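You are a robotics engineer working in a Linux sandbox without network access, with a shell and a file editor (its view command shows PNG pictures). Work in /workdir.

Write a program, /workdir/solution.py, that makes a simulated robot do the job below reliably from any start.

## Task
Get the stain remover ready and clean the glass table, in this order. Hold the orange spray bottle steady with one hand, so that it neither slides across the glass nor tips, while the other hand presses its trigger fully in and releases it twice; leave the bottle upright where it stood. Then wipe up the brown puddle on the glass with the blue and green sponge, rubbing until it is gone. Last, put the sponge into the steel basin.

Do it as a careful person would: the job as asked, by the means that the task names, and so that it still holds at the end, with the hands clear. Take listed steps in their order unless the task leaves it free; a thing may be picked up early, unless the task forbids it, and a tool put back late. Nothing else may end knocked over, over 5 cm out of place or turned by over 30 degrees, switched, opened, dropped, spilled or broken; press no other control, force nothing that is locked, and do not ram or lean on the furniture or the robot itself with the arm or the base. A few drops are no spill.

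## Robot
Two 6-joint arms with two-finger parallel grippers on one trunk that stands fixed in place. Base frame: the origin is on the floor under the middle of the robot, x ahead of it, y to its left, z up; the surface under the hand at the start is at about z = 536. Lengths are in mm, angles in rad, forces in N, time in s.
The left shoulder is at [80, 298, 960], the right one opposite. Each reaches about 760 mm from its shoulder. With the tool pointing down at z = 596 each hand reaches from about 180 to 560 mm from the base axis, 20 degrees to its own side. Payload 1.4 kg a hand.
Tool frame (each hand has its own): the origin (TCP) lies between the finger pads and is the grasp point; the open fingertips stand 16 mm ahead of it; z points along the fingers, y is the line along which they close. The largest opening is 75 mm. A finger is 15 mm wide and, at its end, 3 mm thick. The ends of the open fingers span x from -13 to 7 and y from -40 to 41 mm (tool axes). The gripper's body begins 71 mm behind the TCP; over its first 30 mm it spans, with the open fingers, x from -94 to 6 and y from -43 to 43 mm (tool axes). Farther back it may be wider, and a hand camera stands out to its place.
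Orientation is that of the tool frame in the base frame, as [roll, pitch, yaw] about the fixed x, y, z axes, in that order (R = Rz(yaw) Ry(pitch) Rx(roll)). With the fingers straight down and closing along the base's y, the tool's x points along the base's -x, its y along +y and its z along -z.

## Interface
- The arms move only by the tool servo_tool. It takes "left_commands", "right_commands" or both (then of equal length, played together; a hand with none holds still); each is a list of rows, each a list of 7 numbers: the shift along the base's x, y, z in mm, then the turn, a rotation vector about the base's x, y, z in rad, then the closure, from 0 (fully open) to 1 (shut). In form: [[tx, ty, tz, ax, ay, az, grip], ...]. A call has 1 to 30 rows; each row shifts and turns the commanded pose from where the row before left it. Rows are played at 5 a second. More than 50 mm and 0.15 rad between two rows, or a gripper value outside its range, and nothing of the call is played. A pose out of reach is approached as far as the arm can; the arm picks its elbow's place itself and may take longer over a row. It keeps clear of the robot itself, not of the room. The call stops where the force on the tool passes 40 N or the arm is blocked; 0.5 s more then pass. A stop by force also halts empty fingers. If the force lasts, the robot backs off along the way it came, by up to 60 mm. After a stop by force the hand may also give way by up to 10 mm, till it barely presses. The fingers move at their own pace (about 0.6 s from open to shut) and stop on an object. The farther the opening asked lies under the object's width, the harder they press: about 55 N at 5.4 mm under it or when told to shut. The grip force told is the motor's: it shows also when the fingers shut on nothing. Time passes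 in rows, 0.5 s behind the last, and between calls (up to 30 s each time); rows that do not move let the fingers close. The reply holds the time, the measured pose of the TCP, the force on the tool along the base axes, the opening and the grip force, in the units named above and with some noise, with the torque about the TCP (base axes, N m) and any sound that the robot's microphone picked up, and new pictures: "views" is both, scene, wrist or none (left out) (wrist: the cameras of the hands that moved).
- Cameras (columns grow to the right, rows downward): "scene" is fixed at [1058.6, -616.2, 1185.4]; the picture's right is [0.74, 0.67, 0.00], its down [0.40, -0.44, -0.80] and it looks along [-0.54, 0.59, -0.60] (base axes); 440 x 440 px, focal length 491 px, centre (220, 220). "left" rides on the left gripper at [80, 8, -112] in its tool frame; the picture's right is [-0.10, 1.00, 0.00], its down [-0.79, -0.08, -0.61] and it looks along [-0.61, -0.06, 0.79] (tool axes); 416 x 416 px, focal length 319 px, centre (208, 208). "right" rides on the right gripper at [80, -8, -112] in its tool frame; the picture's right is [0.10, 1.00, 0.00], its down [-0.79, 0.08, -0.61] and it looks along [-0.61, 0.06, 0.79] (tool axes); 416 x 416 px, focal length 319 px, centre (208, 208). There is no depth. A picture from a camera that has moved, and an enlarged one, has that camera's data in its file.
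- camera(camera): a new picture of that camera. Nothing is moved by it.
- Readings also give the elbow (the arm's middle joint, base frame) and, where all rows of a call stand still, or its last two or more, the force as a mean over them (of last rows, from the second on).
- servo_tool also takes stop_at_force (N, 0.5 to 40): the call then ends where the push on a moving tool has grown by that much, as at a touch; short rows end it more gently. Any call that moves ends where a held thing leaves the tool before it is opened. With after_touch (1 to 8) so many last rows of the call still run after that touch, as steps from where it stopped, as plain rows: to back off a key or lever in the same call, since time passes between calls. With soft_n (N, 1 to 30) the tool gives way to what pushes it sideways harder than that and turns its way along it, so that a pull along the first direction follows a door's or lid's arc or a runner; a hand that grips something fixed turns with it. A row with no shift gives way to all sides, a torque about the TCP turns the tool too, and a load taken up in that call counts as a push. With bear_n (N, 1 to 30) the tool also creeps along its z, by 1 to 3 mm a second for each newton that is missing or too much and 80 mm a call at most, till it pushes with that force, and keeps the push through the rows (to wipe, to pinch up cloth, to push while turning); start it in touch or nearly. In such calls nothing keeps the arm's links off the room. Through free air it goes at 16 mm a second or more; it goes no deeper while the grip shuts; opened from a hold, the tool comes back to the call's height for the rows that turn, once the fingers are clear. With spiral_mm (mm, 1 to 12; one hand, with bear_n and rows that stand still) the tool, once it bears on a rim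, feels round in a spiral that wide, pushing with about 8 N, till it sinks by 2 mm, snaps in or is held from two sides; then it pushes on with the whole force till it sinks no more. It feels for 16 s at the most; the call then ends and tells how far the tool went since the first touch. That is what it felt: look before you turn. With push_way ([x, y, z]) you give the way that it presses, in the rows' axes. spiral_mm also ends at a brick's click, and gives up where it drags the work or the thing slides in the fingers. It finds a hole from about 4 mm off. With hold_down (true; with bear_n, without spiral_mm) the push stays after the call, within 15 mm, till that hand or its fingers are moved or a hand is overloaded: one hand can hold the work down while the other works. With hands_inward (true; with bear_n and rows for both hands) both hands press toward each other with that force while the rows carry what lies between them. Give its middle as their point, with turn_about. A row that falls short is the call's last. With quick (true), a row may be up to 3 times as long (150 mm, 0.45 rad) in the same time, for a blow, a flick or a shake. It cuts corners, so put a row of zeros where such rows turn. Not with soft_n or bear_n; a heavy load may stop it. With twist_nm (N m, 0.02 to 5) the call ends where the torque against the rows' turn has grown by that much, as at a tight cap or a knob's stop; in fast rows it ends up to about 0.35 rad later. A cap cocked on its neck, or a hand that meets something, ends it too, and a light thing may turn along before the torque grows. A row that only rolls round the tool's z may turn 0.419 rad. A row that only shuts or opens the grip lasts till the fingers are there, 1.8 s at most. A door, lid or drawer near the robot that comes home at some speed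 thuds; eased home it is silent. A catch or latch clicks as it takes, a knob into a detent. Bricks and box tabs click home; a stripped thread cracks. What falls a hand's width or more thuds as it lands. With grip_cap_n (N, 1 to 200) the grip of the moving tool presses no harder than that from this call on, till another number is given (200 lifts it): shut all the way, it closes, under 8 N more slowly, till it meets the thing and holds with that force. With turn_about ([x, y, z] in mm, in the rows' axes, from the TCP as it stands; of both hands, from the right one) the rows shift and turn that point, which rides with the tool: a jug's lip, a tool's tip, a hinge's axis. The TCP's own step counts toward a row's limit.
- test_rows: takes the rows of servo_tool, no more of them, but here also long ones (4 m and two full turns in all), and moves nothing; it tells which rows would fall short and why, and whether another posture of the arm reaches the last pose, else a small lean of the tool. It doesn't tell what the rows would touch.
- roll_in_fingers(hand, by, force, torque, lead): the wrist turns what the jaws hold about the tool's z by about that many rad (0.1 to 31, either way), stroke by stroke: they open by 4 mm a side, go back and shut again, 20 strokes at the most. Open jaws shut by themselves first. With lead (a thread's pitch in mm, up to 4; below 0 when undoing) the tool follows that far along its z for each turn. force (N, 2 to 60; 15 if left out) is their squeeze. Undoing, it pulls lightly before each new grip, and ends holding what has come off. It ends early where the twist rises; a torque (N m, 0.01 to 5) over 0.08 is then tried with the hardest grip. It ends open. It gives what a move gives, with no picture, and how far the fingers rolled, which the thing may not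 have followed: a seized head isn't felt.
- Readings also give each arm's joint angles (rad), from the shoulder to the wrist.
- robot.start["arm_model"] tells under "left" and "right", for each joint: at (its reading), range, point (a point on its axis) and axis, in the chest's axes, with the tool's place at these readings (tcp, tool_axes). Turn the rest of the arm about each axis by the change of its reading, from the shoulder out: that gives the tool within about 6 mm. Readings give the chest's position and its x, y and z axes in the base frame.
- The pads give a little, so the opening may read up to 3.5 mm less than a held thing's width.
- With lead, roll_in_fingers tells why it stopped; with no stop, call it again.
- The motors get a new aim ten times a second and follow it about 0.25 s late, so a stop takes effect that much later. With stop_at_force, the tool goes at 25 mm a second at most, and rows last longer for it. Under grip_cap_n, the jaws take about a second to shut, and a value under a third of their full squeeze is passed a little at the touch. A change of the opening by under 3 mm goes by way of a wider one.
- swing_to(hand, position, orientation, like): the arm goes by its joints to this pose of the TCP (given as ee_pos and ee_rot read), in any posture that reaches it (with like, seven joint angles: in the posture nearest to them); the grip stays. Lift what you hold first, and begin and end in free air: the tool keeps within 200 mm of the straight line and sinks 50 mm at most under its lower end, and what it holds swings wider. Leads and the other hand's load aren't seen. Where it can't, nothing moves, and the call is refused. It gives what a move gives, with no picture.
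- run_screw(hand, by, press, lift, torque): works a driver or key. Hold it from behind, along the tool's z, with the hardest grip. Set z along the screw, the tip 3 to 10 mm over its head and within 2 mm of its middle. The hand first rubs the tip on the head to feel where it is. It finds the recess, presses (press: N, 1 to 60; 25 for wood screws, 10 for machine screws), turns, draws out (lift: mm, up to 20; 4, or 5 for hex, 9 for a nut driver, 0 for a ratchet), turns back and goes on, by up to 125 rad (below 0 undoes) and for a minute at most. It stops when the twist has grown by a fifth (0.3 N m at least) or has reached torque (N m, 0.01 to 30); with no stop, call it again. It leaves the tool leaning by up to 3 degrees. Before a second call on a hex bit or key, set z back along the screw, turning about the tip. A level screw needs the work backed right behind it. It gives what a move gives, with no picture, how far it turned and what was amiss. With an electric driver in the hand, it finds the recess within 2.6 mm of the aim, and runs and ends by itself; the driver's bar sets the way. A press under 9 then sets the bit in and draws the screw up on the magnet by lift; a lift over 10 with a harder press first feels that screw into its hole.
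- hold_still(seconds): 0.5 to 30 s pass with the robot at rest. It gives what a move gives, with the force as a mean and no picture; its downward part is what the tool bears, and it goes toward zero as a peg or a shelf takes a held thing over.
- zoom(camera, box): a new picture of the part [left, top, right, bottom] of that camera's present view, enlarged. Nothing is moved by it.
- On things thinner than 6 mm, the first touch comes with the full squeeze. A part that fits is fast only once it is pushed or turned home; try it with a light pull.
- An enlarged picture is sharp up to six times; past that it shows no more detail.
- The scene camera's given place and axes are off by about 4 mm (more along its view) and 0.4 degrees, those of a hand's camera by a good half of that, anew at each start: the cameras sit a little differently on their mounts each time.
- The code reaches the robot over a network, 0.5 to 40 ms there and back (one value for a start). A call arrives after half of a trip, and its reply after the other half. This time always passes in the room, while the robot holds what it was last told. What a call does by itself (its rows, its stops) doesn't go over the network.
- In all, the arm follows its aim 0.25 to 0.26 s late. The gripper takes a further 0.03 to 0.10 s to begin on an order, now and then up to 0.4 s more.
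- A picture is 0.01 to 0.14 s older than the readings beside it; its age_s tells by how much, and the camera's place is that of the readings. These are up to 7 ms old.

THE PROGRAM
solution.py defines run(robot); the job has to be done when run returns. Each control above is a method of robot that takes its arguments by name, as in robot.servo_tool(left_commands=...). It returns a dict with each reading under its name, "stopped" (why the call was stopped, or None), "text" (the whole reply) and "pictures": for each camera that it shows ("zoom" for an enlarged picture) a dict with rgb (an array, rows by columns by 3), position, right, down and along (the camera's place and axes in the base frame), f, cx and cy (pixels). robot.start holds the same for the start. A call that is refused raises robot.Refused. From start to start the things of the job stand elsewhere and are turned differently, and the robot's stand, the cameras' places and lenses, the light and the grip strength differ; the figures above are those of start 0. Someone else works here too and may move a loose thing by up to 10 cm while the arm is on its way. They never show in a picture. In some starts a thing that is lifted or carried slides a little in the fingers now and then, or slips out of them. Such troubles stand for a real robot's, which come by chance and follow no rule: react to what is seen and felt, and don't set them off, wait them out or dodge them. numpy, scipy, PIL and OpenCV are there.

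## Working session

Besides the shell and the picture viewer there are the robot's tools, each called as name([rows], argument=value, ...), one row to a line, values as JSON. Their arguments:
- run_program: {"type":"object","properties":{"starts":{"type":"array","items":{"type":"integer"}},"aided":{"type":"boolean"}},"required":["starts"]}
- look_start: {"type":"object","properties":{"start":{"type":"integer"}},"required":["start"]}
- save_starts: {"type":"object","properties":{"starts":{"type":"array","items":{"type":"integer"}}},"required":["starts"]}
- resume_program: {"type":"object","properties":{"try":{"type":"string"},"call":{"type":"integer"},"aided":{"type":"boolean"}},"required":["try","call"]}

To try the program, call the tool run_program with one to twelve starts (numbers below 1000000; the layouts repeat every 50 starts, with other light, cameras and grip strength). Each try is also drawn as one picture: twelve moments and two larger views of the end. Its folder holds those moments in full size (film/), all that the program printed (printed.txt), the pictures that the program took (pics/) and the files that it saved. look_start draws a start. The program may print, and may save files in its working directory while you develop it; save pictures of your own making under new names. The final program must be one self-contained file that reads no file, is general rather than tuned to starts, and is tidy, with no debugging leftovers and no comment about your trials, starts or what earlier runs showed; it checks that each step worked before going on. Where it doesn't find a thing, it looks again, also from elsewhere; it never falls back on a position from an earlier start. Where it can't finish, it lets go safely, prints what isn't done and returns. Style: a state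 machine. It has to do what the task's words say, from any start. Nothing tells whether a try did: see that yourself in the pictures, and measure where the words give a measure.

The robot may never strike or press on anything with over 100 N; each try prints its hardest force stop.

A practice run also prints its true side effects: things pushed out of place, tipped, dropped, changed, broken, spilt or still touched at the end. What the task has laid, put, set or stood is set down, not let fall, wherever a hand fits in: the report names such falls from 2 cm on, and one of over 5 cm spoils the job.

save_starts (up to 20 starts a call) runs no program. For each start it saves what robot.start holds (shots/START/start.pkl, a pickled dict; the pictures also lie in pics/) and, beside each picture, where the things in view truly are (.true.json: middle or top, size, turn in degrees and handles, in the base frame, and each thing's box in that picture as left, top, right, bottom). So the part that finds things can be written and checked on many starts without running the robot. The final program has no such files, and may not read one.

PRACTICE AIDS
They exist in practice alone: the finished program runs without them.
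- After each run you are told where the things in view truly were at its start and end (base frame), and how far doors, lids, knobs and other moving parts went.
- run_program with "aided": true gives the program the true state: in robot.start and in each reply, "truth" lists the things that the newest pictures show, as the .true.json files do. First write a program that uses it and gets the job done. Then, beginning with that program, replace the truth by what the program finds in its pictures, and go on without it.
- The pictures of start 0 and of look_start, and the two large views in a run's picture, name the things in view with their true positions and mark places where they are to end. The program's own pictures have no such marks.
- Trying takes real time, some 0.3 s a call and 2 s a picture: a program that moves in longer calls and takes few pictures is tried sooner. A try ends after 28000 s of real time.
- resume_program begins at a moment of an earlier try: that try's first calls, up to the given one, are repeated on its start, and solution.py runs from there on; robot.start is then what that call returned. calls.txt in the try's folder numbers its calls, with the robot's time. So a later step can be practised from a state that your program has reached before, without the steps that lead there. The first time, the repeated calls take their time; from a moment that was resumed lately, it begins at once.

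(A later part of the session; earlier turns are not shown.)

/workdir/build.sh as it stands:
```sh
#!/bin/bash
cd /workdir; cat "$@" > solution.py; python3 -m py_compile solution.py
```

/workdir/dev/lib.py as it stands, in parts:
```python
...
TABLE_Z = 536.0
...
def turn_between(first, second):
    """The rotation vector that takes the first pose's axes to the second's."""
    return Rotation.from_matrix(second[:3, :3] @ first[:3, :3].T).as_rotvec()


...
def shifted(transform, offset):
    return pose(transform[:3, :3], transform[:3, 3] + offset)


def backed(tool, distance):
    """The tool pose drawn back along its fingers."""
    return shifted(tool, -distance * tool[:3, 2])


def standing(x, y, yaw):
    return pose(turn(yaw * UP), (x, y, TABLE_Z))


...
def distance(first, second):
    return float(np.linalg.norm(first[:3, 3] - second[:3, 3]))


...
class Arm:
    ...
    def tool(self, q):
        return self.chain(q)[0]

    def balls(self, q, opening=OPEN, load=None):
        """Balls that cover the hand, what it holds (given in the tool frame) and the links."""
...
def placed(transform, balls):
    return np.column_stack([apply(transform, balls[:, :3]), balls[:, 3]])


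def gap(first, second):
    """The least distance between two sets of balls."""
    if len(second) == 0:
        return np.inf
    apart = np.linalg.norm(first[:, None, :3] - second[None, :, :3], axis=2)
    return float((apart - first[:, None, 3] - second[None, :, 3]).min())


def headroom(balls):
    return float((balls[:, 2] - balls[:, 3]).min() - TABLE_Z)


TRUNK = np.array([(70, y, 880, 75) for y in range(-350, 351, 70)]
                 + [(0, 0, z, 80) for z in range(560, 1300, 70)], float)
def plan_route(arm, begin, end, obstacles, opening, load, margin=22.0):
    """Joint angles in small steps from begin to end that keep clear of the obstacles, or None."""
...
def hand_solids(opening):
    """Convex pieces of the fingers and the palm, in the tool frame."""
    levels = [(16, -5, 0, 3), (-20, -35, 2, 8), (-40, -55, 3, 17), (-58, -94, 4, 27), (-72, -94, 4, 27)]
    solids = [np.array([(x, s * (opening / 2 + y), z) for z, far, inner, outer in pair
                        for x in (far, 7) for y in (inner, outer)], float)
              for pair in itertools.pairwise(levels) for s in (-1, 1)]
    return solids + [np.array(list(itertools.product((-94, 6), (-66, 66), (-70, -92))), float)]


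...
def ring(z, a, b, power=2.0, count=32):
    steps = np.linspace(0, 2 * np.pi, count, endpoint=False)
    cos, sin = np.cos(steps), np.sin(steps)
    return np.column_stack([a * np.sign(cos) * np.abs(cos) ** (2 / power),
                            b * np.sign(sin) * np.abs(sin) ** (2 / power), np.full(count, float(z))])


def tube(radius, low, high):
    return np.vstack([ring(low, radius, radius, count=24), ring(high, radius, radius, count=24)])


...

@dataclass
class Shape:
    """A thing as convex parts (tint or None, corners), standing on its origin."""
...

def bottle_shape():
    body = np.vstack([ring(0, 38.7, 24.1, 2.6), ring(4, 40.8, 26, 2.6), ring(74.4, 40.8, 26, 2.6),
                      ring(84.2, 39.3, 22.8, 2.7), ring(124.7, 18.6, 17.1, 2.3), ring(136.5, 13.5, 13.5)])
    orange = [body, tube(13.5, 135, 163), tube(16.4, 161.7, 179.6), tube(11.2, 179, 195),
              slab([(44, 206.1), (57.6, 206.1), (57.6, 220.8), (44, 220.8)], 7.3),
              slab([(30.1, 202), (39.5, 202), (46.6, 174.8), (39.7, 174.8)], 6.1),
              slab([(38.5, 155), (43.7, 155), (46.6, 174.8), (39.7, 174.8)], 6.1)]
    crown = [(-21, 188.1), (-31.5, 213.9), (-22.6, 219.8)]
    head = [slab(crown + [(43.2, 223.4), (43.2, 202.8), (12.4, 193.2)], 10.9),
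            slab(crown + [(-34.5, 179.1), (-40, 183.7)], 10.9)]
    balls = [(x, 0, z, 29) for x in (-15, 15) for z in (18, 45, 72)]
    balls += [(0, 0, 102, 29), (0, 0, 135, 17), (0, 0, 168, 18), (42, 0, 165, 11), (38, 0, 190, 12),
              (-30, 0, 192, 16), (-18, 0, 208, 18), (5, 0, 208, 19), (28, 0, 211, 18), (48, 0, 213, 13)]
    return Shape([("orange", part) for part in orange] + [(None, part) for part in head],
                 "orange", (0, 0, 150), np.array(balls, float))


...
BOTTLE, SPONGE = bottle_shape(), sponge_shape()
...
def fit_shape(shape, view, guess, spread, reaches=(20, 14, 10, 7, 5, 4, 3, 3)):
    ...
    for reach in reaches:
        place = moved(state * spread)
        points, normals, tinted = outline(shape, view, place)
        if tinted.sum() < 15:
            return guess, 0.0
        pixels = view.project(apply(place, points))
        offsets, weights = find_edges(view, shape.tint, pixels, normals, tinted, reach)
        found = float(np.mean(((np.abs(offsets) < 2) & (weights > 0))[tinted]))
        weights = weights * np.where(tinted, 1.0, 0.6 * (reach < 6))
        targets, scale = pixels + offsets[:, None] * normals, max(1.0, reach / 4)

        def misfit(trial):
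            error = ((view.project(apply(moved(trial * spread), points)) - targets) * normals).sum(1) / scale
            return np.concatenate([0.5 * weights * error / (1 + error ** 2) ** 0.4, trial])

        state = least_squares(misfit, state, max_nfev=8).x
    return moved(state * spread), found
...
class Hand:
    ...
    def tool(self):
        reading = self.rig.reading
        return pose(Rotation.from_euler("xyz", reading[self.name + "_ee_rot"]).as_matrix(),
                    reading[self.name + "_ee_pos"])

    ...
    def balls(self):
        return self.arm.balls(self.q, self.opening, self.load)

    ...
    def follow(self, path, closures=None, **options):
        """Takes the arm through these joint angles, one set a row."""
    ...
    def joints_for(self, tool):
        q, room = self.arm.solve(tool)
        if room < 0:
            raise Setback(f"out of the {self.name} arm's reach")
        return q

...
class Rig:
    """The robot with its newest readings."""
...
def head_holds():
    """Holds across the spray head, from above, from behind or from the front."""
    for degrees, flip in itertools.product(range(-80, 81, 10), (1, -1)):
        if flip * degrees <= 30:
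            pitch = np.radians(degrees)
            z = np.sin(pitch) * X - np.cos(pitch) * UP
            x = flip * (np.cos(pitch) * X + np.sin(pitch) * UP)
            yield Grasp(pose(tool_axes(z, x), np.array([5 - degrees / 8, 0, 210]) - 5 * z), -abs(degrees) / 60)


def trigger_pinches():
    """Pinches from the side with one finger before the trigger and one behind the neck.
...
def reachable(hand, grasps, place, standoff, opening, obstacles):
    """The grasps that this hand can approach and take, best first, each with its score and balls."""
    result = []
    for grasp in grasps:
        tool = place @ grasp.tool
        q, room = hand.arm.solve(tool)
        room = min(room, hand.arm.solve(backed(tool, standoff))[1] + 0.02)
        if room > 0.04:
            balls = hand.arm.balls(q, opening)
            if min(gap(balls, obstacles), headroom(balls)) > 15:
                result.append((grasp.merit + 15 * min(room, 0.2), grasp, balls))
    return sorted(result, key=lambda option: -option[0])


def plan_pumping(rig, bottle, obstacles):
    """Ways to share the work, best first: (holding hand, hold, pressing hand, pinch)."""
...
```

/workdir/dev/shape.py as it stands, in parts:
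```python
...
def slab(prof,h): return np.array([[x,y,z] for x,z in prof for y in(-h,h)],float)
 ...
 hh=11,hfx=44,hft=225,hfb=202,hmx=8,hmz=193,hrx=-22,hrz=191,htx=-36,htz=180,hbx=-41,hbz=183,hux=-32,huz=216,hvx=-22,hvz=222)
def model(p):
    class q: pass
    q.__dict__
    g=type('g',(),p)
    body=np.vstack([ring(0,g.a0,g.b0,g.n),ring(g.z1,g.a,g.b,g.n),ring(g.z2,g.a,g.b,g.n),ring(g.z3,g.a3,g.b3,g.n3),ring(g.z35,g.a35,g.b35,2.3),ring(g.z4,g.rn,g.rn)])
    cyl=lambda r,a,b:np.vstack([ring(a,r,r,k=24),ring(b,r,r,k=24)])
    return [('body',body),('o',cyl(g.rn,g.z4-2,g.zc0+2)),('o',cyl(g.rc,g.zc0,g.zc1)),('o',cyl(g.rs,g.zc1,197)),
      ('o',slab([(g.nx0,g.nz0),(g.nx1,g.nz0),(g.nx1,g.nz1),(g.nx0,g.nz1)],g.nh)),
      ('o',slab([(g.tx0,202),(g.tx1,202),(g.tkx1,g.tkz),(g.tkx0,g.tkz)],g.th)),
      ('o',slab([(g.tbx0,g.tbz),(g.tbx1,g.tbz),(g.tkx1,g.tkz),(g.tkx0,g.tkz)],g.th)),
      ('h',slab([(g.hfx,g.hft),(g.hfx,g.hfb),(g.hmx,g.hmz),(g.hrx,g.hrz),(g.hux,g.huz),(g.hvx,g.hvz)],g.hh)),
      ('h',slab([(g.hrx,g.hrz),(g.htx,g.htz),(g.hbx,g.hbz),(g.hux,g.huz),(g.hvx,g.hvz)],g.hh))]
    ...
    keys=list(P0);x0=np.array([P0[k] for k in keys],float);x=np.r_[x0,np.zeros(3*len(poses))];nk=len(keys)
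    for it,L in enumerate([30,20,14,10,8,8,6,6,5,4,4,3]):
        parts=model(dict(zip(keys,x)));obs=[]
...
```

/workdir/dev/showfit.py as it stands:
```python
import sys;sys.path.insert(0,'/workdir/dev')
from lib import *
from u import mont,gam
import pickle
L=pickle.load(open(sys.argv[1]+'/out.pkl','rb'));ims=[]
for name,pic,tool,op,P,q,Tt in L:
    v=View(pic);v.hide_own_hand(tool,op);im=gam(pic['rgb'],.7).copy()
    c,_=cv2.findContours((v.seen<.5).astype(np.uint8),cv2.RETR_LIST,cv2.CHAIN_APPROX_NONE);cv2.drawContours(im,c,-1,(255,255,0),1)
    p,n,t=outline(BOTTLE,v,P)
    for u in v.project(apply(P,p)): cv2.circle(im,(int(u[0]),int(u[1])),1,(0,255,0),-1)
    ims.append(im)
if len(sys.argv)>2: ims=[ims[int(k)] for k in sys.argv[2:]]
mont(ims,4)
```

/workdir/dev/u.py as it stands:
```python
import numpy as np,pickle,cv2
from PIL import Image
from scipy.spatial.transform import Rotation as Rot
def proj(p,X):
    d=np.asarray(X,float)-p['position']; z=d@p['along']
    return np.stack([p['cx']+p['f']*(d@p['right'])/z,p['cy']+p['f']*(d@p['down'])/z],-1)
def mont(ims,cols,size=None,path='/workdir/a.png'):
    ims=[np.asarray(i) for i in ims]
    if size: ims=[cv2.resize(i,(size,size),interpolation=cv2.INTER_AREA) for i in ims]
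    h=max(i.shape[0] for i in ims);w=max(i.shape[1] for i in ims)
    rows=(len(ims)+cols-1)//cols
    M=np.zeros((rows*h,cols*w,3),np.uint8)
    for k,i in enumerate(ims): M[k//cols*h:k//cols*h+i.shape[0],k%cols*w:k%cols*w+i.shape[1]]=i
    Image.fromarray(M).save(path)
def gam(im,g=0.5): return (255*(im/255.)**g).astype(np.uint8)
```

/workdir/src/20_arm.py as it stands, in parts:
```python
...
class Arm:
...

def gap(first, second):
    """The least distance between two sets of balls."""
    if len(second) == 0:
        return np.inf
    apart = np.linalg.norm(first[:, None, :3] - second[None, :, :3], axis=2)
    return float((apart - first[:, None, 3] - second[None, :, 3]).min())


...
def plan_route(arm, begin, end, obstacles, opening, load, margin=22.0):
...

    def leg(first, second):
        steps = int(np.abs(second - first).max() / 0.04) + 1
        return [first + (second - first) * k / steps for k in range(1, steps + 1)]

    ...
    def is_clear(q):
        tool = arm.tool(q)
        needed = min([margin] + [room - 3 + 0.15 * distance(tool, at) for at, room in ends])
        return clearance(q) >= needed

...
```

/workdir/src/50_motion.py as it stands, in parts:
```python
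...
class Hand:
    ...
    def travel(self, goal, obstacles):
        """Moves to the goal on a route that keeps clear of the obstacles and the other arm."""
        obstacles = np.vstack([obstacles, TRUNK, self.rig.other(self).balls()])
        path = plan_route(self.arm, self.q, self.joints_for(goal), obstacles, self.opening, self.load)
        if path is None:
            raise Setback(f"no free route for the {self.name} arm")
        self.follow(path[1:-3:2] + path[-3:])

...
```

View /workdir/a.png

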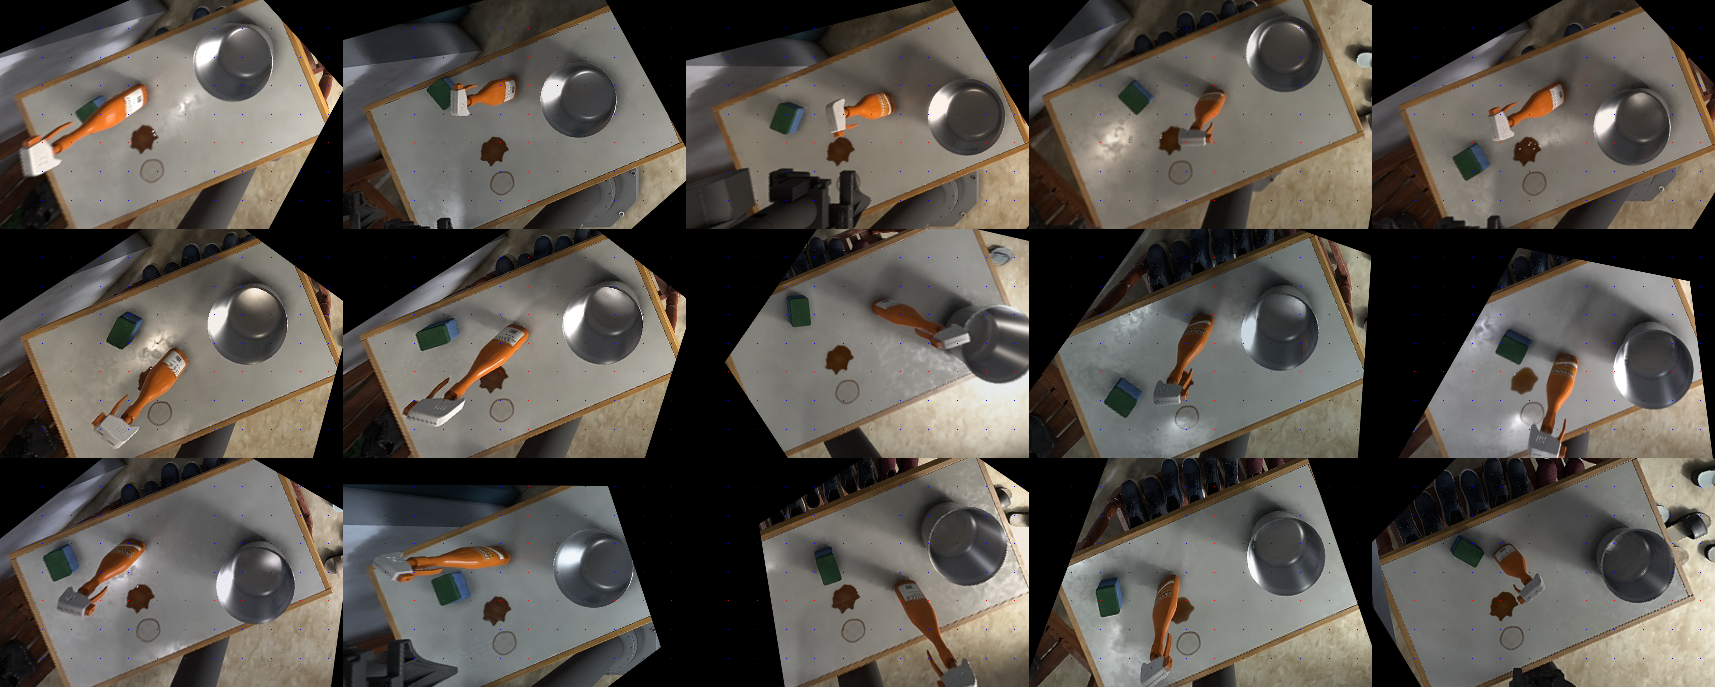

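```bash
cd /workdir; cat > dev/exp_self.py <<'E'
np.set_printoptions(suppress=True,precision=2,linewidth=200)
def run(robot):
    import pickle
    s=robot.start
    if 'arm_model' not in s: s['arm_model']={h:{'range':[[-2.58309, 3.01942], [-1.53589, 2.05949], [0.0, 0.0], [0.03491, 3.05433], [-1.53589, 1.53589], [0.03491, 3.10669], [-2.05949, 2.05949]],'point':[[60,y,0]]} for h,y in(('left',300),('right',-300))}
    rig=Rig(robot);L,R=rig.left,rig.right
    B=standing(434,-18,np.radians(315));B=shifted(B,-8.3*B[:3,0])
    g=[g for g in trigger_pinches() if np.abs(g.tool[:3,2]-[0.15,0.85,-0.5]).max()<0.01 and g.tool[2,0]>0][0]
    obs=np.vstack([placed(B,BOTTLE.balls),TRUNK,R.balls()])
    path=plan_route(L.arm,L.q,L.joints_for(backed(B@g.tool,55)),obs,75,None);path=path[1:-3:2]+path[-3:]
    rows=[];c=L.command
    for q in path[::2]:
        T=L.arm.tool(q);rows.append([*map(float,(T-c)[:3,3]),*map(float,turn_between(c,T)),0]);c=T
    print(robot.test_rows(left_commands=rows[:30])['text'])
    for k in range(0,len(path),5):
        r0=R.tool;L.follow(path[k:k+5]);q=path[k:k+5][-1]
        print(k,q,L.q-q,np.round(distance(R.tool,r0)),round(gap(L.arm.balls(q),R.balls())),rig.reading['left_contact_force'],[l for l in rig.reading['text'].split('\n') if not l.startswith(('left_','right_','chest','time','left joints'))])
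E
./build.sh src/[1-6]* dev/exp_self.py
```

```text
(no output)
```

resume_program(try="runs/009_start1", call=23, aided=true)

```text
start 1: the program ran to its end; ended at 48 s after 12 calls; force stops 0; side effects: spray is still touched; sponge was laid on the spill, not wiped over it; picture: runs/012_start1/film.png
truly, at the start (base frame, mm): small spray bottle middle [434.0, -18.0, 648.0], turned 135.0 degrees; small spray bottle trigger middle [456.0, -40.0, 716.0], turned to -0.0 degrees (shut 0.0, open 20.0); sponge middle [524.0, 149.0, 552.0]; steel basin middle [487.0, -317.0, 575.0], turned -162.0 degrees
truly, at the end (base frame, mm): small spray bottle middle [453.0, -48.0, 651.0], turned 135.0 degrees; small spray bottle trigger middle [484.0, -83.0, 709.0], turned to -0.0 degrees (shut 0.0, open 20.0); sponge middle [524.0, 149.0, 552.0]; steel basin middle [487.0, -317.0, 575.0], turned -162.0 degrees
truly, parts that move: small spray bottle trigger turns from 0 (shut) to 20 (open) degrees: -0 at the start, -0 to -0 on the way, -0 at the end
every row is in reach
0 [-0.28  0.14  1.53  0.97  1.92 -0.1 ] [-0.01 -0.02  0.02 -0.02 -0.01 -0.02] 0.0 386 [-2.5, -2.3, -5.2] []
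5 [-0.46  0.07  1.14  0.93  2.27 -0.11] [ 0.01  0.01 -0.02  0.01  0.01 -0.  ] 0.0 401 [-2.6, -1.1, -5.2] []
10 [-0.36  0.12  1.09  0.95  2.51 -0.27] [ 0.   -0.    0.02 -0.01 -0.   -0.  ] 1.0 397 [1.0, 0.7, 2.8] []
15 [ 0.03  0.27  1.38  1.01  2.64 -0.58] [-0.    0.   -0.02  0.01 -0.01 -0.  ] 0.0 347 [1.7, -0.9, 2.6] []
20 [ 0.42  0.42  1.67  1.07  2.77 -0.89] [ 0.    0.   -0.01  0.02 -0.    0.01] 0.0 146 [0.6, 0.2, 2.1] []
25 [ 0.81  0.57  1.95  1.13  2.89 -1.2 ] [ 0.    0.   -0.01  0.02 -0.    0.01] 0.0 38 [0.6, -3.8, -1.2] []
30 [ 1.03  0.78  1.9   1.17  2.91 -1.33] [ 0.    0.   -0.01  0.01  0.    0.02] 0.0 18 [1.4, 1.9, 3.0] []
35 [ 1.07  1.04  1.5   1.19  2.81 -1.29] [-0.   -0.01 -0.    0.    0.   -0.  ] 0.0 20 [-0.4, -0.3, 0.9] []
40 [ 1.1   1.3   1.1   1.21  2.71 -1.25] [-0.01 -0.02  0.02  0.03  0.01  0.03] 6.0 -8 [-4.6, 12.8, 6.8] []
45 [ 1.14  1.56  0.7   1.23  2.62 -1.21] [-0.03 -0.08  0.03  0.14  0.11  0.06] 34.0 6 [-5.2, 13.9, 18.0] []
50 [ 1.15  1.64  0.59  1.23  2.59 -1.2 ] [-0.02 -0.06  0.02  0.1   0.13  0.07] 12.0 17 [-3.2, 15.1, 17.0] []
```

```bash
cd /workdir; python3 - <<'E'
s=open('dev/shape.py').read()
s=s.replace("def model(p):","""def rslab(prof,h,r):
    p=np.array(prof,float);e=np.roll(p,-1,0)-p;n=np.c_[-e[:,1],e[:,0]]/np.linalg.norm(e,axis=1)[:,None]
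    n*=np.sign((p.mean(0)-p[0])@n[0]);m=np.roll(n,1,0);ins=(n+m)/(1+(n*m).sum(1))[:,None]
    return np.vstack([slab(p,h-r),slab(p+.3*r*ins,h-.3*r),slab(p+r*ins,h)])
def model(p):""")
i=s.index("P0=");j=s.index("def rslab")
s=s[:i]+"P0={'a0': 38.7, 'b0': 24.1, 'z1': 3.9, 'a': 40.8, 'b': 26.0, 'n': 2.6, 'z2': 74.4, 'z3': 84.2, 'a3': 39.3, 'b3': 22.8, 'n3': 2.7, 'z35': 124.7, 'a35': 18.6, 'b35': 17.1, 'z4': 136.5, 'rn': 13.5, 'zc0': 161.7, 'zc1': 179.6, 'rc': 16.4, 'rs': 11.2, 'nx0': 44.1, 'nx1': 57.6, 'nz0': 206.1, 'nz1': 220.8, 'nh': 7.3, 'tx0': 30.1, 'tx1': 39.5, 'tkx0': 39.7, 'tkx1': 46.6, 'tkz': 174.8, 'tbx0': 38.5, 'tbx1': 43.7, 'tbz': 155.0, 'th': 6.1, 'r':2.5, 'hfx': 44, 'hft': 224.4, 'hfb': 202, 'hmx': 12.4, 'hmz': 192.2, 'hrx': -21.0, 'hrz': 187.1, 'htx': -34.5, 'htz': 178.1, 'hbx': -41.0, 'hbz': 183, 'hux': -32.5, 'huz': 214.4, 'hvx': -23, 'hvz': 220.8}\n"+s[j:]
s=s.replace("('h',slab(","('h',rslab(").replace("],g.hh)","],12,g.r)")
s=s.replace("[30,20,14,10,8,8,6,6,5,4,4,3]","[30,20,14,10,8,6,5,4,3]")
open('dev/shape.py','w').write(s)
E
python3 dev/shape.py | head -10 | tail -2
python3 - <<'E'
s=open('/workdir/src/20_arm.py').read()
i=s.index("def gap(");j=s.index("    def leg(")
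s=s[:i]+'''def gaps(balls, obstacles):
    """How far each obstacle ball is from the nearest of these balls."""
    apart = np.linalg.norm(balls[:, None, :3] - obstacles[None, :, :3], axis=2)
    return (apart - balls[:, None, 3]).min(0) - obstacles[:, 3]


def clearances(balls, obstacles):
    """The room to each obstacle ball, to the table and to the robot's own chest and column."""
    centres, radii = balls[:, :3], balls[:, 3]
    table = centres[:, 2] - TABLE_Z
    chest = np.linalg.norm(np.maximum(np.abs(centres - (20, 0, 838)) - (150, 430, 38), 0), axis=1)
    column = np.hypot(centres[:, 0], centres[:, 1]) - 85
    return np.concatenate([gaps(balls, obstacles), [(room - radii).min() for room in (table, chest, column)]])


def plan_route(arm, begin, end, obstacles, opening, load, margin=25.0):
    """Joint angles in small steps from begin to end that keep clear of the obstacles, or None.

    An obstacle that is nearer than the margin to an end of the route may be that near close to this end.
    """
    def clearance(q):
        return clearances(arm.balls(q, opening, load), obstacles)

'''+s[j:]
s=s.replace('''        needed = min([margin] + [room - 3 + 0.15 * distance(tool, at) for at, room in ends])
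        return clearance(q) >= needed''','''        needed = np.min([room - 2 + 0.15 * distance(tool, at) for at, room in ends], axis=0)
        return (clearance(q) >= np.minimum(needed, margin)).all()''')
open('/workdir/src/20_arm.py','w').write(s)
s=open('/workdir/src/50_motion.py').read()
s=s.replace("obstacles, TRUNK, self","obstacles, self")
open('/workdir/src/50_motion.py','w').write(s)
E
```

```text
3 0.44197074299571143
{'a0': 39.0, 'b0': 24.4, 'z1': 3.3, 'a': 40.8, 'b': 25.8, 'n': 2.6, 'z2': 73.5, 'z3': 82.9, 'a3': 39.6, 'b3': 23.0, 'n3': 2.7, 'z35': 126.4, 'a35': 17.4, 'b35': 16.6, 'z4': 135.8, 'rn': 13.5, 'zc0': 161.2, 'zc1': 179.0, 'rc': 16.4, 'rs': 11.2, 'nx0': 44.1, 'nx1': 57.5, 'nz0': 205.5, 'nz1': 220.1, 'nh': 7.4, 'tx0': 29.9, 'tx1': 39.3, 'tkx0': 39.7, 'tkx1': 46.6, 'tkz': 174.0, 'tbx0': 38.5, 'tbx1': 43.6, 'tbz': 154.4, 'th': 6.1, 'r': 2.6, 'hfx': 43.5, 'hft': 223.2, 'hfb': 201.9, 'hmx': 14.2, 'hmz': 192.3, 'hrx': -19.7, 'hrz': 188.2, 'htx': -33.8, 'htz': 177.9, 'hbx': -40.1, 'hbz': 183.1, 'hux': -32.0, 'huz': 212.6, 'hvx': -23.7, 'hvz': 219.6}
```

```bash
cd /workdir; python3 - <<'E'
s=open('/workdir/src/30_vision.py').read()
i=s.index("def bottle_shape");j=s.index("    balls = [(x, 0, z, 29)")
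s=s[:i]+'''def bottle_shape():
    """The spray bottle, with its nozzle toward +x."""
    body = np.vstack([ring(0, 39, 24.4, 2.6), ring(3.5, 40.8, 25.9, 2.6), ring(74, 40.8, 25.9, 2.6),
                      ring(83.5, 39.5, 23, 2.7), ring(126.5, 17.5, 16.6, 2.3), ring(136.3, 13.5, 13.5)])
    orange = [body, tube(13.5, 135, 163), tube(16.4, 161.7, 179.5), tube(11.2, 179, 195),
              slab([(44, 206), (57.5, 206), (57.5, 220.6), (44, 220.6)], 7.4),
              slab([(30, 202), (39.4, 202), (46.6, 174.5), (39.7, 174.5)], 6.1),
              slab([(38.5, 155), (43.6, 155), (46.6, 174.5), (39.7, 174.5)], 6.1)]
    crown = [(-19.7, 188.7), (-32, 213.1), (-23.7, 220.1)]
    head = [rounded_slab(crown + [(43.5, 223.7), (43.5, 202.4), (14.2, 192.8)], 12, 2.6),
            rounded_slab([(-19.7, 188.7), (-33.8, 178.4), (-40.1, 183.6)] + crown[1:], 12, 2.6)]
'''+s[j:]
s=s.replace('''@dataclass
class Shape:''','''def rounded_slab(profile, half_width, radius):
    profile = np.array(profile, float)
    edges = np.roll(profile, -1, 0) - profile
    after = np.column_stack([-edges[:, 1], edges[:, 0]]) / np.linalg.norm(edges, axis=1)[:, None]
    after *= np.sign((profile.mean(0) - profile[0]) @ after[0])
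    before = np.roll(after, 1, 0)
    inward = (after + before) / (1 + (after * before).sum(1))[:, None]
    return np.vstack([slab(profile + a * radius * inward, half_width - b * radius)
                      for a, b in ((0, 1), (0.3, 0.3), (1, 0))])


@dataclass
class Shape:''')
s=s.replace("weights = weights * np.where(tinted, 1.0, 0.6 * (reach < 6))","weights = weights * np.where(tinted, 1.0, 0.7 * (reach <= 10))")
s=s.replace("(-94, 6), (-66, 66), (-70, -92)","(-94, 7), (-66, 66), (-64, -92)")
open('/workdir/src/30_vision.py','w').write(s)
s=open('/workdir/src/60_grasps.py').read()
s=s.replace("if flip * degrees <= 30:","if flip * degrees <= 10:")
s=s.replace("-abs(degrees) / 60)","\n                        -abs(flip * degrees + 15) / 50)").replace("5 * z), \n","5 * z),\n")
s=s.replace('''            if min(gap(balls, obstacles), headroom(balls)) > 15:
                result.append((grasp.merit + 15 * min(room, 0.2), grasp, balls))''','''            if clearances(balls, obstacles).min() > 15:
                crossing = max(0.0, q[0] - 0.8)
                result.append((grasp.merit + 15 * min(room, 0.2) - 8 * crossing, grasp, balls))''')
s=s.replace('''gap(first, second)
            if room > 4:
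                plans.append((a + b + 0.2 * min(room, 20),''','''gaps(first, second).min()
            if room > 7:
                plans.append((a + b + 0.2 * min(room, 22),''')
open('/workdir/src/60_grasps.py','w').write(s)
E
cat src/[1-6]* > dev/lib.py; cat > dev/cover.py <<'E'
from lib import *
import pickle,json,time
class Rb: pass
rb=Rb();rb.start=pickle.load(open('/workdir/shots/0/start.pkl','rb'));rig=Rig(rb)
t0=time.time();n=0;bad=0
for i in range(30):
    T={t['name']:t for t in json.load(open(f'/workdir/shots/{i}/pics/000_scene.true.json'))['things']};c=T['small spray bottle']['centre'];ba=T['steel basin']['centre']
    obs=np.array([(ba[0]+90*np.cos(a),ba[1]+90*np.sin(a),578,42) for a in np.linspace(0,6.28,16)])
    row=''
    for yaw in [T['small spray bottle']['yaw']+180]+list(range(0,360,20)):
        B=standing(c[0],c[1],np.radians(yaw));B=shifted(B,-8.3*B[:3,0]);p=plan_pumping(rig,B,obs);n+=1
        if p: row+=' %s%s%d'%(p[0][0].name[0],'U' if p[0][3].tool[2,0]>0 else 'd',p[0][3].merit)
        else: row+=' ---';bad+=1
    print('%2d'%i,c[:2],row)
print(bad,n,(time.time()-t0)/n)
E
cd dev; python3 cover.py
```

```text
 0 [575.0, 165.0]  rU4 rU4 rU7 rU7 rd4 rd2 ld2 ld5 ld6 ld6 ld5 rU4 rd0 --- --- ld6 ld6 ld6 ld3
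 1 [434.0, -18.0]  ld2 lU7 lU5 rd1 lU6 lU7 ld5 rU6 rU7 rU6 rd4 lU7 lU7 lU6 rU6 rU7 rU5 ld3 lU7
 2 [602.0, 59.0]  rU3 rd1 rd6 rd6 rd5 rd4 ld6 ld6 ld6 ld6 rd6 rd5 rd4 --- --- ld6 ld6 ld5 ---
 3 [479.0, -30.0]  lU7 lU7 rd6 rd4 lU6 lU7 ld5 rd5 rU7 rU6 rd5 lU7 lU7 rd3 rd6 rU7 rU5 ld4 lU7
 4 [534.0, -51.0]  lU7 lU6 rd6 rd5 rd4 rd4 rd6 ld4 rU7 rd6 rd6 lU7 rd4 rd5 rd6 rd6 ld3 ld5 lU6
 5 [508.0, -33.0]  rU7 lU6 rd6 rd4 rd4 lU7 rd5 rd6 rU7 rd6 rd6 lU7 rd4 rd4 rd6 rd6 rU4 ld4 lU7
 6 [565.0, -3.0]  rd6 rd5 rd6 rd6 rd4 rd5 ld6 ld4 ld4 ld5 rd6 rd5 rd4 rd4 rd6 ld5 ld4 ld6 ld6
 7 [518.0, -47.0]  rd4 lU6 rd6 rd5 rd4 lU7 rd6 rd6 rU7 rd6 rd6 lU7 rd4 rd5 rd6 rd6 ld2 ld4 lU7
 8 [587.0, 7.0]  rd6 ld3 rd6 rd6 rd4 rd5 ld6 ld5 ld4 ld6 ld6 rd6 rd4 rd5 rd6 ld5 ld5 ld6 ld6
 9 [597.0, 39.0]  rd5 ld3 rd6 rd6 rd4 rd4 ld6 ld6 ld6 ld6 ld6 rd6 rd4 rd5 rd6 ld6 ld5 ld6 ld6
10 [459.0, 33.0]  rd3 lU7 rU7 rd3 lU5 lU7 ld6 rU5 rU7 rU7 ld5 lU6 lU7 lU6 ld5 rU7 rU6 ld3 ld6
11 [489.0, 36.0]  rU7 rU7 rU7 rd4 lU4 ld6 ld6 ld4 ld3 rU7 ld5 lU6 lU7 ld6 rd5 rU7 ld4 ld4 ld6
12 [538.0, 40.0]  rd3 rU6 rU6 rd5 rd3 ld6 ld6 ld5 ld4 rU7 ld6 ld6 ld3 rd4 ld6 rU7 ld4 ld5 ld6
13 [525.0, -83.0]  rd5 rd6 rd6 rd5 rd5 rd5 rd6 rd6 rd3 rd6 rd6 lU7 rd5 rd5 rd6 rd5 ld2 ld5 lU7
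14 [626.0, -24.0]  ld3 --- rd5 rd6 rd6 rd6 ld6 ld5 ld5 ld6 rd6 rd6 rd6 rd6 rd6 ld5 ld6 ld6 ld6
15 [364.0, -34.0]  lU7 rU7 lU7 lU4 lU7 lU7 rU6 rU7 rU7 rU5 lU4 lU7 lU7 lU7 lU6 rU6 rU6 rU4 rU7
16 [593.0, 28.0]  ld5 rd3 rd6 rd6 rd5 rd4 ld6 ld6 ld5 ld6 rd6 rd6 rd4 rd5 rd6 ld5 ld5 ld6 ld3
17 [541.0, 5.0]  rd3 rU6 rd6 rd5 rd3 ld6 ld6 ld4 ld4 rU7 rd6 rd4 rd4 rd4 rd6 rd6 ld3 ld6 lU6
18 [444.0, -39.0]  rd5 lU7 rd5 lU4 lU6 lU7 rd5 rU6 rU7 rU6 ld5 lU7 lU7 lU6 rd6 rU7 rU4 ld3 lU7
19 [472.0, -128.0]  rd5 rd6 rd6 rd5 rd5 lU7 rd6 rd5 rU6 rd6 rd6 rd4 rd5 rd6 rd6 rd4 ld1 lU6 lU7
20 [591.0, 164.0]  --- rU4 rU6 rU6 rd4 rd2 ld1 ld4 ld6 ld6 ld3 rU4 rd0 --- --- ld6 ld6 ld5 ld2
21 [410.0, -121.0]  lU7 rU7 rd5 rd3 lU7 lU7 rd1 rU6 rU7 rd6 lU6 lU7 rd4 lU6 rU6 rU5 --- lU6 lU7
22 [562.0, 96.0]  --- ld4 rU6 rd6 rd3 ld3 ld6 ld6 ld5 ld6 ld6 ld5 rd3 --- ld6 ld6 ld6 ld6 ld6
23 [517.0, 49.0]  ld6 rU6 rU7 rd4 rd2 ld6 ld6 ld5 ld4 rU7 ld6 ld4 lU7 ld6 ld6 rU7 ld4 ld5 ld5
24 [449.0, -118.0]  rd6 rd6 rd6 rd4 rd4 lU7 rd6 rU6 rU6 rd6 rd5 lU7 rd4 rd5 rd6 rU5 ld1 lU6 lU7
25 [641.0, 29.0]  ld3 --- rd5 rd6 rd6 rd6 ld5 ld6 ld6 --- rd6 rd6 rd5 rd6 rd5 ld6 ld5 ld3 ---
26 [475.0, 150.0]  ld5 ld6 rU7 rU7 rd2 ld3 ld6 ld6 ld5 ld5 ld6 ld6 ld3 ld5 ld6 ld6 ld5 ld5 ld6
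27 [403.0, -105.0]  rU4 rU7 rd5 rd3 lU7 lU7 rU3 rU6 rU7 rd6 lU5 lU7 rd3 lU6 rU6 rU6 rU3 rU3 lU7
28 [554.0, 195.0]  ld5 --- rU7 rU7 rd4 rd3 --- ld4 ld6 ld6 ld4 rU4 rd0 --- ld1 ld5 ld6 ld6 ld3
29 [580.0, -32.0]  rd3 rd3 rd6 rd6 rd5 rd5 ld6 ld5 --- rd5 rd6 rd6 rd4 rd5 rd6 ld4 --- --- ld3
21 570 0.35625334748050624
```

```bash
cd /workdir; ./build.sh src/[1-6]* dev/exp_pump.py
```

```text
(no output)
```

run_program(starts=[6,3], aided=true)

```text
start 6: the program crashed; ended at 53 s after 48 calls; force stops 0; side effects: spray is still touched; spray trigger is still touched; sponge was laid on the spill, not wiped over it; picture: runs/013_start6/film.png
truly, at the start (base frame, mm): small spray bottle middle [565.0, -3.0, 648.0], turned 93.0 degrees; small spray bottle trigger middle [566.0, -33.0, 716.0], turned to -0.0 degrees (shut 0.0, open 20.0); sponge middle [568.0, 272.0, 552.0]; steel basin middle [740.0, -244.0, 575.0], turned -120.0 degrees
truly, at the end (base frame, mm): small spray bottle middle [565.0, -3.0, 649.0], turned 93.0 degrees; small spray bottle trigger middle [567.0, -33.0, 716.0], turned to 0.0 degrees (shut 0.0, open 20.0); sponge middle [568.0, 272.0, 552.0]; steel basin middle [740.0, -244.0, 575.0], turned -120.0 degrees
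truly, parts that move: small spray bottle trigger turns from 0 (shut) to 20 (open) degrees: -0 at the start, -0 to -0 on the way, 0 at the end
565.0, -3.0, 648.0], 93.0, 0, None), ([566.0, -33.0, 716.0], None, None, -0.0)]
  at 0 miss [ 1.9  2.2 -0.4] rel [-3.4  1.8  0.7] [ 1.2 -0.4  0.9]
 see right 0.98 true-read pos [-2.2 -0.7  0.3] rot [-4.2 -0.4 -0.6] [([565.0, -3.0, 648.0], 93.0, 0, None), ([566.0, -33.0, 716.0], None, None, -0.0)]
  at 0 miss [-0.6 -1.4 -2.6] rel [-2.2 -1.4 -1.1] [-0.7 -2.6 -0.8]
held 24.0 25.1
 see right 0.97 true-read pos [-3.1 -0.1 -1.3] rot [-4.9 -1.   1.5] [([565.0, -3.0, 649.0], 93.0, 0, None), ([567.0, -33.0, 716.0], None, None, -0.0)]
 see left 1.0 true-read pos [ 0.7  0.3 -8.9] rot [-2.6 -1.1  1.1] [([565.0, -3.0, 649.0], 93.0, 0, None), ([567.0, -33.0, 716.0], None, None, -0.0)]
 see left 0.99 true-read pos [-0.3  0.6 -9.6] rot [-2.7 -0.9  0.9] [([565.0, -3.0, 649.0], 93.0, 0, None), ([567.0, -33.0, 716.0], None, None, -0.0)]
  at 40 miss [-0.3  0.3  0.3] rel [ 0.  -1.1 -0.6] [-0.1 -0.1 -0.5]
 see left 0.99 true-read pos [-0.4 -0.  -8.9] rot [-2.8 -0.8  1. ] [([565.0, -3.0, 649.0], 93.0, 0, None), ([567.0, -33.0, 716.0], None, None, -0.0)]
  at 22 miss [ 1.8 -1.1  3.6] rel [2.2 1.7 4.2] [ 0.5 -0.8  0.2]
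 see left 0.98 true-read pos [-0.6  0.8 -9.5] rot [-2.7 -1.1  1.3] [([565.0, -3.0, 649.0], 93.0, 0, None), ([567.0, -33.0, 716.0], None, None, -0.0)]
  at 0 miss [0.7 1.  0.4] rel [-1.7  0.6 -0.2] [ 0.3 -0.3  0.5]
 see left 1.0 true-read pos [-0.5  0.3 -9.3] rot [-2.9 -1.1  1.3] [([565.0, -3.0, 649.0], 93.0, 0, None), ([567.0, -33.0, 716.0], None, None, -0.0)]
  at 0 miss [0.7 0.3 0.4] rel [0.3 0.7 0.5] [ 0.1 -0.2 -0. ]
66 66.4 0.0 [([565.0, -3.0, 649.0], 93.0, 0, None), ([567.0, -33.0, 716.0], None, None, -0.0)]
62 62.2 1.9 [([565.0, -3.0, 649.0], 93.0, 0, None), ([567.0, -33.0, 716.0], None, None, -0.0)]
Traceback (most recent call last):
  File "solution.py", line 724, in run
    presser.follow([presser.joints_for(shifted(T0,-c*np.clip(62-o,0,14)/2))]*2,[closure_for(o)]*2,grip_cap_n=45)
    ~~~~~~~~~~~~~~^^^^^^^^^^^^^^^^^^^^^^^^^^^^^^^^^^^^^^^^^^^^^^^^^^^^^^^^^^^^^^^^^^^^^^^^^^^^^^^^^^^^^^^^^^^^^^
  File "solution.py", line 532, in follow
    raise Setback(f"the {self.name} arm was stopped: {stopped}")
<run_path>.Setback: the left arm was stopped: stopped in row 2 (left hand): the held thing left the tool; the commanded pose is now the measured one

start 3: the program crashed; ended at 39 s after 45 calls; force stops 0; side effects: spray is still touched; spray trigger is still touched; sponge was laid on the spill, not wiped over it; picture: runs/013_start3/film.png
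truly, at the start (base frame, mm): small spray bottle middle [479.0, -30.0, 648.0], turned 169.0 degrees; small spray bottle trigger middle [509.0, -36.0, 716.0], turned to -0.0 degrees (shut 0.0, open 20.0); sponge middle [553.0, 191.0, 552.0]; steel basin middle [530.0, -336.0, 575.0], turned -67.0 degrees
truly, at the end (base frame, mm): small spray bottle middle [484.0, -29.0, 649.0], turned 170.0 degrees; small spray bottle trigger middle [511.0, -35.0, 717.0], turned to 5.7 degrees (shut 0.0, open 20.0); sponge middle [553.0, 191.0, 552.0]; steel basin middle [530.0, -336.0, 575.0], turned -67.0 degrees
truly, parts that move: small spray bottle trigger turns from 0 (shut) to 20 (open) degrees: -0 at the start, -0 to 5.7 on the way, 5.7 at the end
 [-9.6 -0.8  6.2] [-0.5 -0.4 -1.2]
 see left 0.56 true-read pos [-6.7 12.4 -3.4] rot [ 2.1  2.1 -0.1] [([479.0, -30.0, 648.0], 169.0, 0, None), ([509.0, -36.0, 716.0], None, None, -0.0)]
  at 0 miss [0.3 0.6 0.7] rel [1.6 0.7 2.4] [0.3 0.6 0.6]
held 24.3 25.2
 see left 0.87 true-read pos [ 0.9  9.7 -8.4] rot [2.  1.7 1. ] [([479.0, -30.0, 648.0], 170.0, 0, None), ([509.0, -36.0, 716.0], None, None, -0.0)]
 see right 0.87 true-read pos [ 2.7 -1.8 -1.2] rot [-0.8  0.4  1.7] [([479.0, -31.0, 648.0], 170.0, 0, None), ([509.0, -36.0, 716.0], None, None, -0.0)]
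 see right 0.88 true-read pos [ 3.1 -2.4 -2.1] rot [-1.   0.6  1.6] [([479.0, -31.0, 648.0], 170.0, 0, None), ([509.0, -36.0, 716.0], None, None, -0.0)]
  at 40 miss [0.5 0.3 0.8] rel [ 1.3  0.1 -0. ] [-0.   0.2 -0.2]
 see right 0.87 true-read pos [ 2.6 -2.7 -4.3] rot [-1.1  0.8  1.7] [([479.0, -31.0, 648.0], 170.0, 0, None), ([509.0, -36.0, 716.0], None, None, -0.0)]
  at 22 miss [-0.4 -0.6 -0.5] rel [-0.3 -0.8 -2.5] [-0.2  0.3  0.1]
 see right 0.91 true-read pos [ 1.5 -0.6 -5.7] rot [-1.2  1.   1.7] [([480.0, -29.0, 648.0], 170.0, 0, None), ([510.0, -35.0, 716.0], None, None, -0.0)]
  at 0 miss [1.2 0.3 1.8] rel [-0.2  0.6  0.7] [-0.5  0.8 -0.1]
 see right 0.91 true-read pos [ 1.9  0.  -4.4] rot [-1.2  0.8  1.7] [([480.0, -29.0, 648.0], 170.0, 0, None), ([510.0, -35.0, 716.0], None, None, -0.0)]
  at 0 miss [ 0.8 -0.4 -0.1] rel [1.1 0.4 1.1] [ 0.  -0.4  0.1]
66 65.9 0.0 [([483.0, -29.0, 649.0], 170.0, 1, None), ([512.0, -34.0, 717.0], None, None, -0.0)]
62 62.2 0.1 [([484.0, -28.0, 649.0], 170.0, 1, None), ([513.0, -34.0, 717.0], None, None, -0.0)]
58 59.4 6.1 [([484.0, -28.0, 649.0], 170.0, 1, None), ([512.0, -34.0, 717.0], None, None, 3.4)]
Traceback (most recent call last):
  File "solution.py", line 724, in run
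    presser.follow([presser.joints_for(shifted(T0,-c*np.clip(62-o,0,14)/2))]*2,[closure_for(o)]*2,grip_cap_n=45)
    ~~~~~~~~~~~~~~^^^^^^^^^^^^^^^^^^^^^^^^^^^^^^^^^^^^^^^^^^^^^^^^^^^^^^^^^^^^^^^^^^^^^^^^^^^^^^^^^^^^^^^^^^^^^^
  File "solution.py", line 532, in follow
    raise Setback(f"the {self.name} arm was stopped: {stopped}")
<run_path>.Setback: the right arm was stopped: stopped in row 2 (right hand): the held thing left the tool; the commanded pose is now the measured one
```

```bash
cd /workdir; cut -c1-110 runs/013_start3/printed.txt | head -12; python3 dev/showfit.py runs/013_start3 0 1 2 3 4 5 7 9
```

```text
left [0.34, 0.0, -0.94] [-0.94, -0.0, -0.34] pinch 7.2 [-0.32, 0.88, -0.34] [-0.12, 0.32, 0.94]
 see left 0.95 true-read pos [ 0.  10.6 -6.6] rot [2.  1.1 0.6] [([479.0, -30.0, 648.0], 169.0, 0, None), ([50
 see left 0.82 true-read pos [ 2.5  9.9 -9.2] rot [2.4 1.9 0.7] [([479.0, -30.0, 648.0], 169.0, 0, None), ([50
  at 40 miss [-1.5  0.1 -0.7] rel [ 1.2 -0.8 -2.7] [0.3 1.1 0.1]
 see left 0.63 true-read pos [-7.9 12.5 -4.8] rot [ 1.9  1.5 -0.4] [([479.0, -30.0, 648.0], 169.0, 0, None), (
  at 0 miss [-0.3  0.1  1.2] rel [-9.6 -0.8  6.2] [-0.5 -0.4 -1.2]
 see left 0.56 true-read pos [-6.7 12.4 -3.4] rot [ 2.1  2.1 -0.1] [([479.0, -30.0, 648.0], 169.0, 0, None), (
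  at 0 miss [0.3 0.6 0.7] rel [1.6 0.7 2.4] [0.3 0.6 0.6]
held 24.3 25.2
 see left 0.87 true-read pos [ 0.9  9.7 -8.4] rot [2.  1.7 1. ] [([479.0, -30.0, 648.0], 170.0, 0, None), ([50
 see right 0.87 true-read pos [ 2.7 -1.8 -1.2] rot [-0.8  0.4  1.7] [([479.0, -31.0, 648.0], 170.0, 0, None), 
 see right 0.88 true-read pos [ 3.1 -2.4 -2.1] rot [-1.   0.6  1.6] [([479.0, -31.0, 648.0], 170.0, 0, None), 
```

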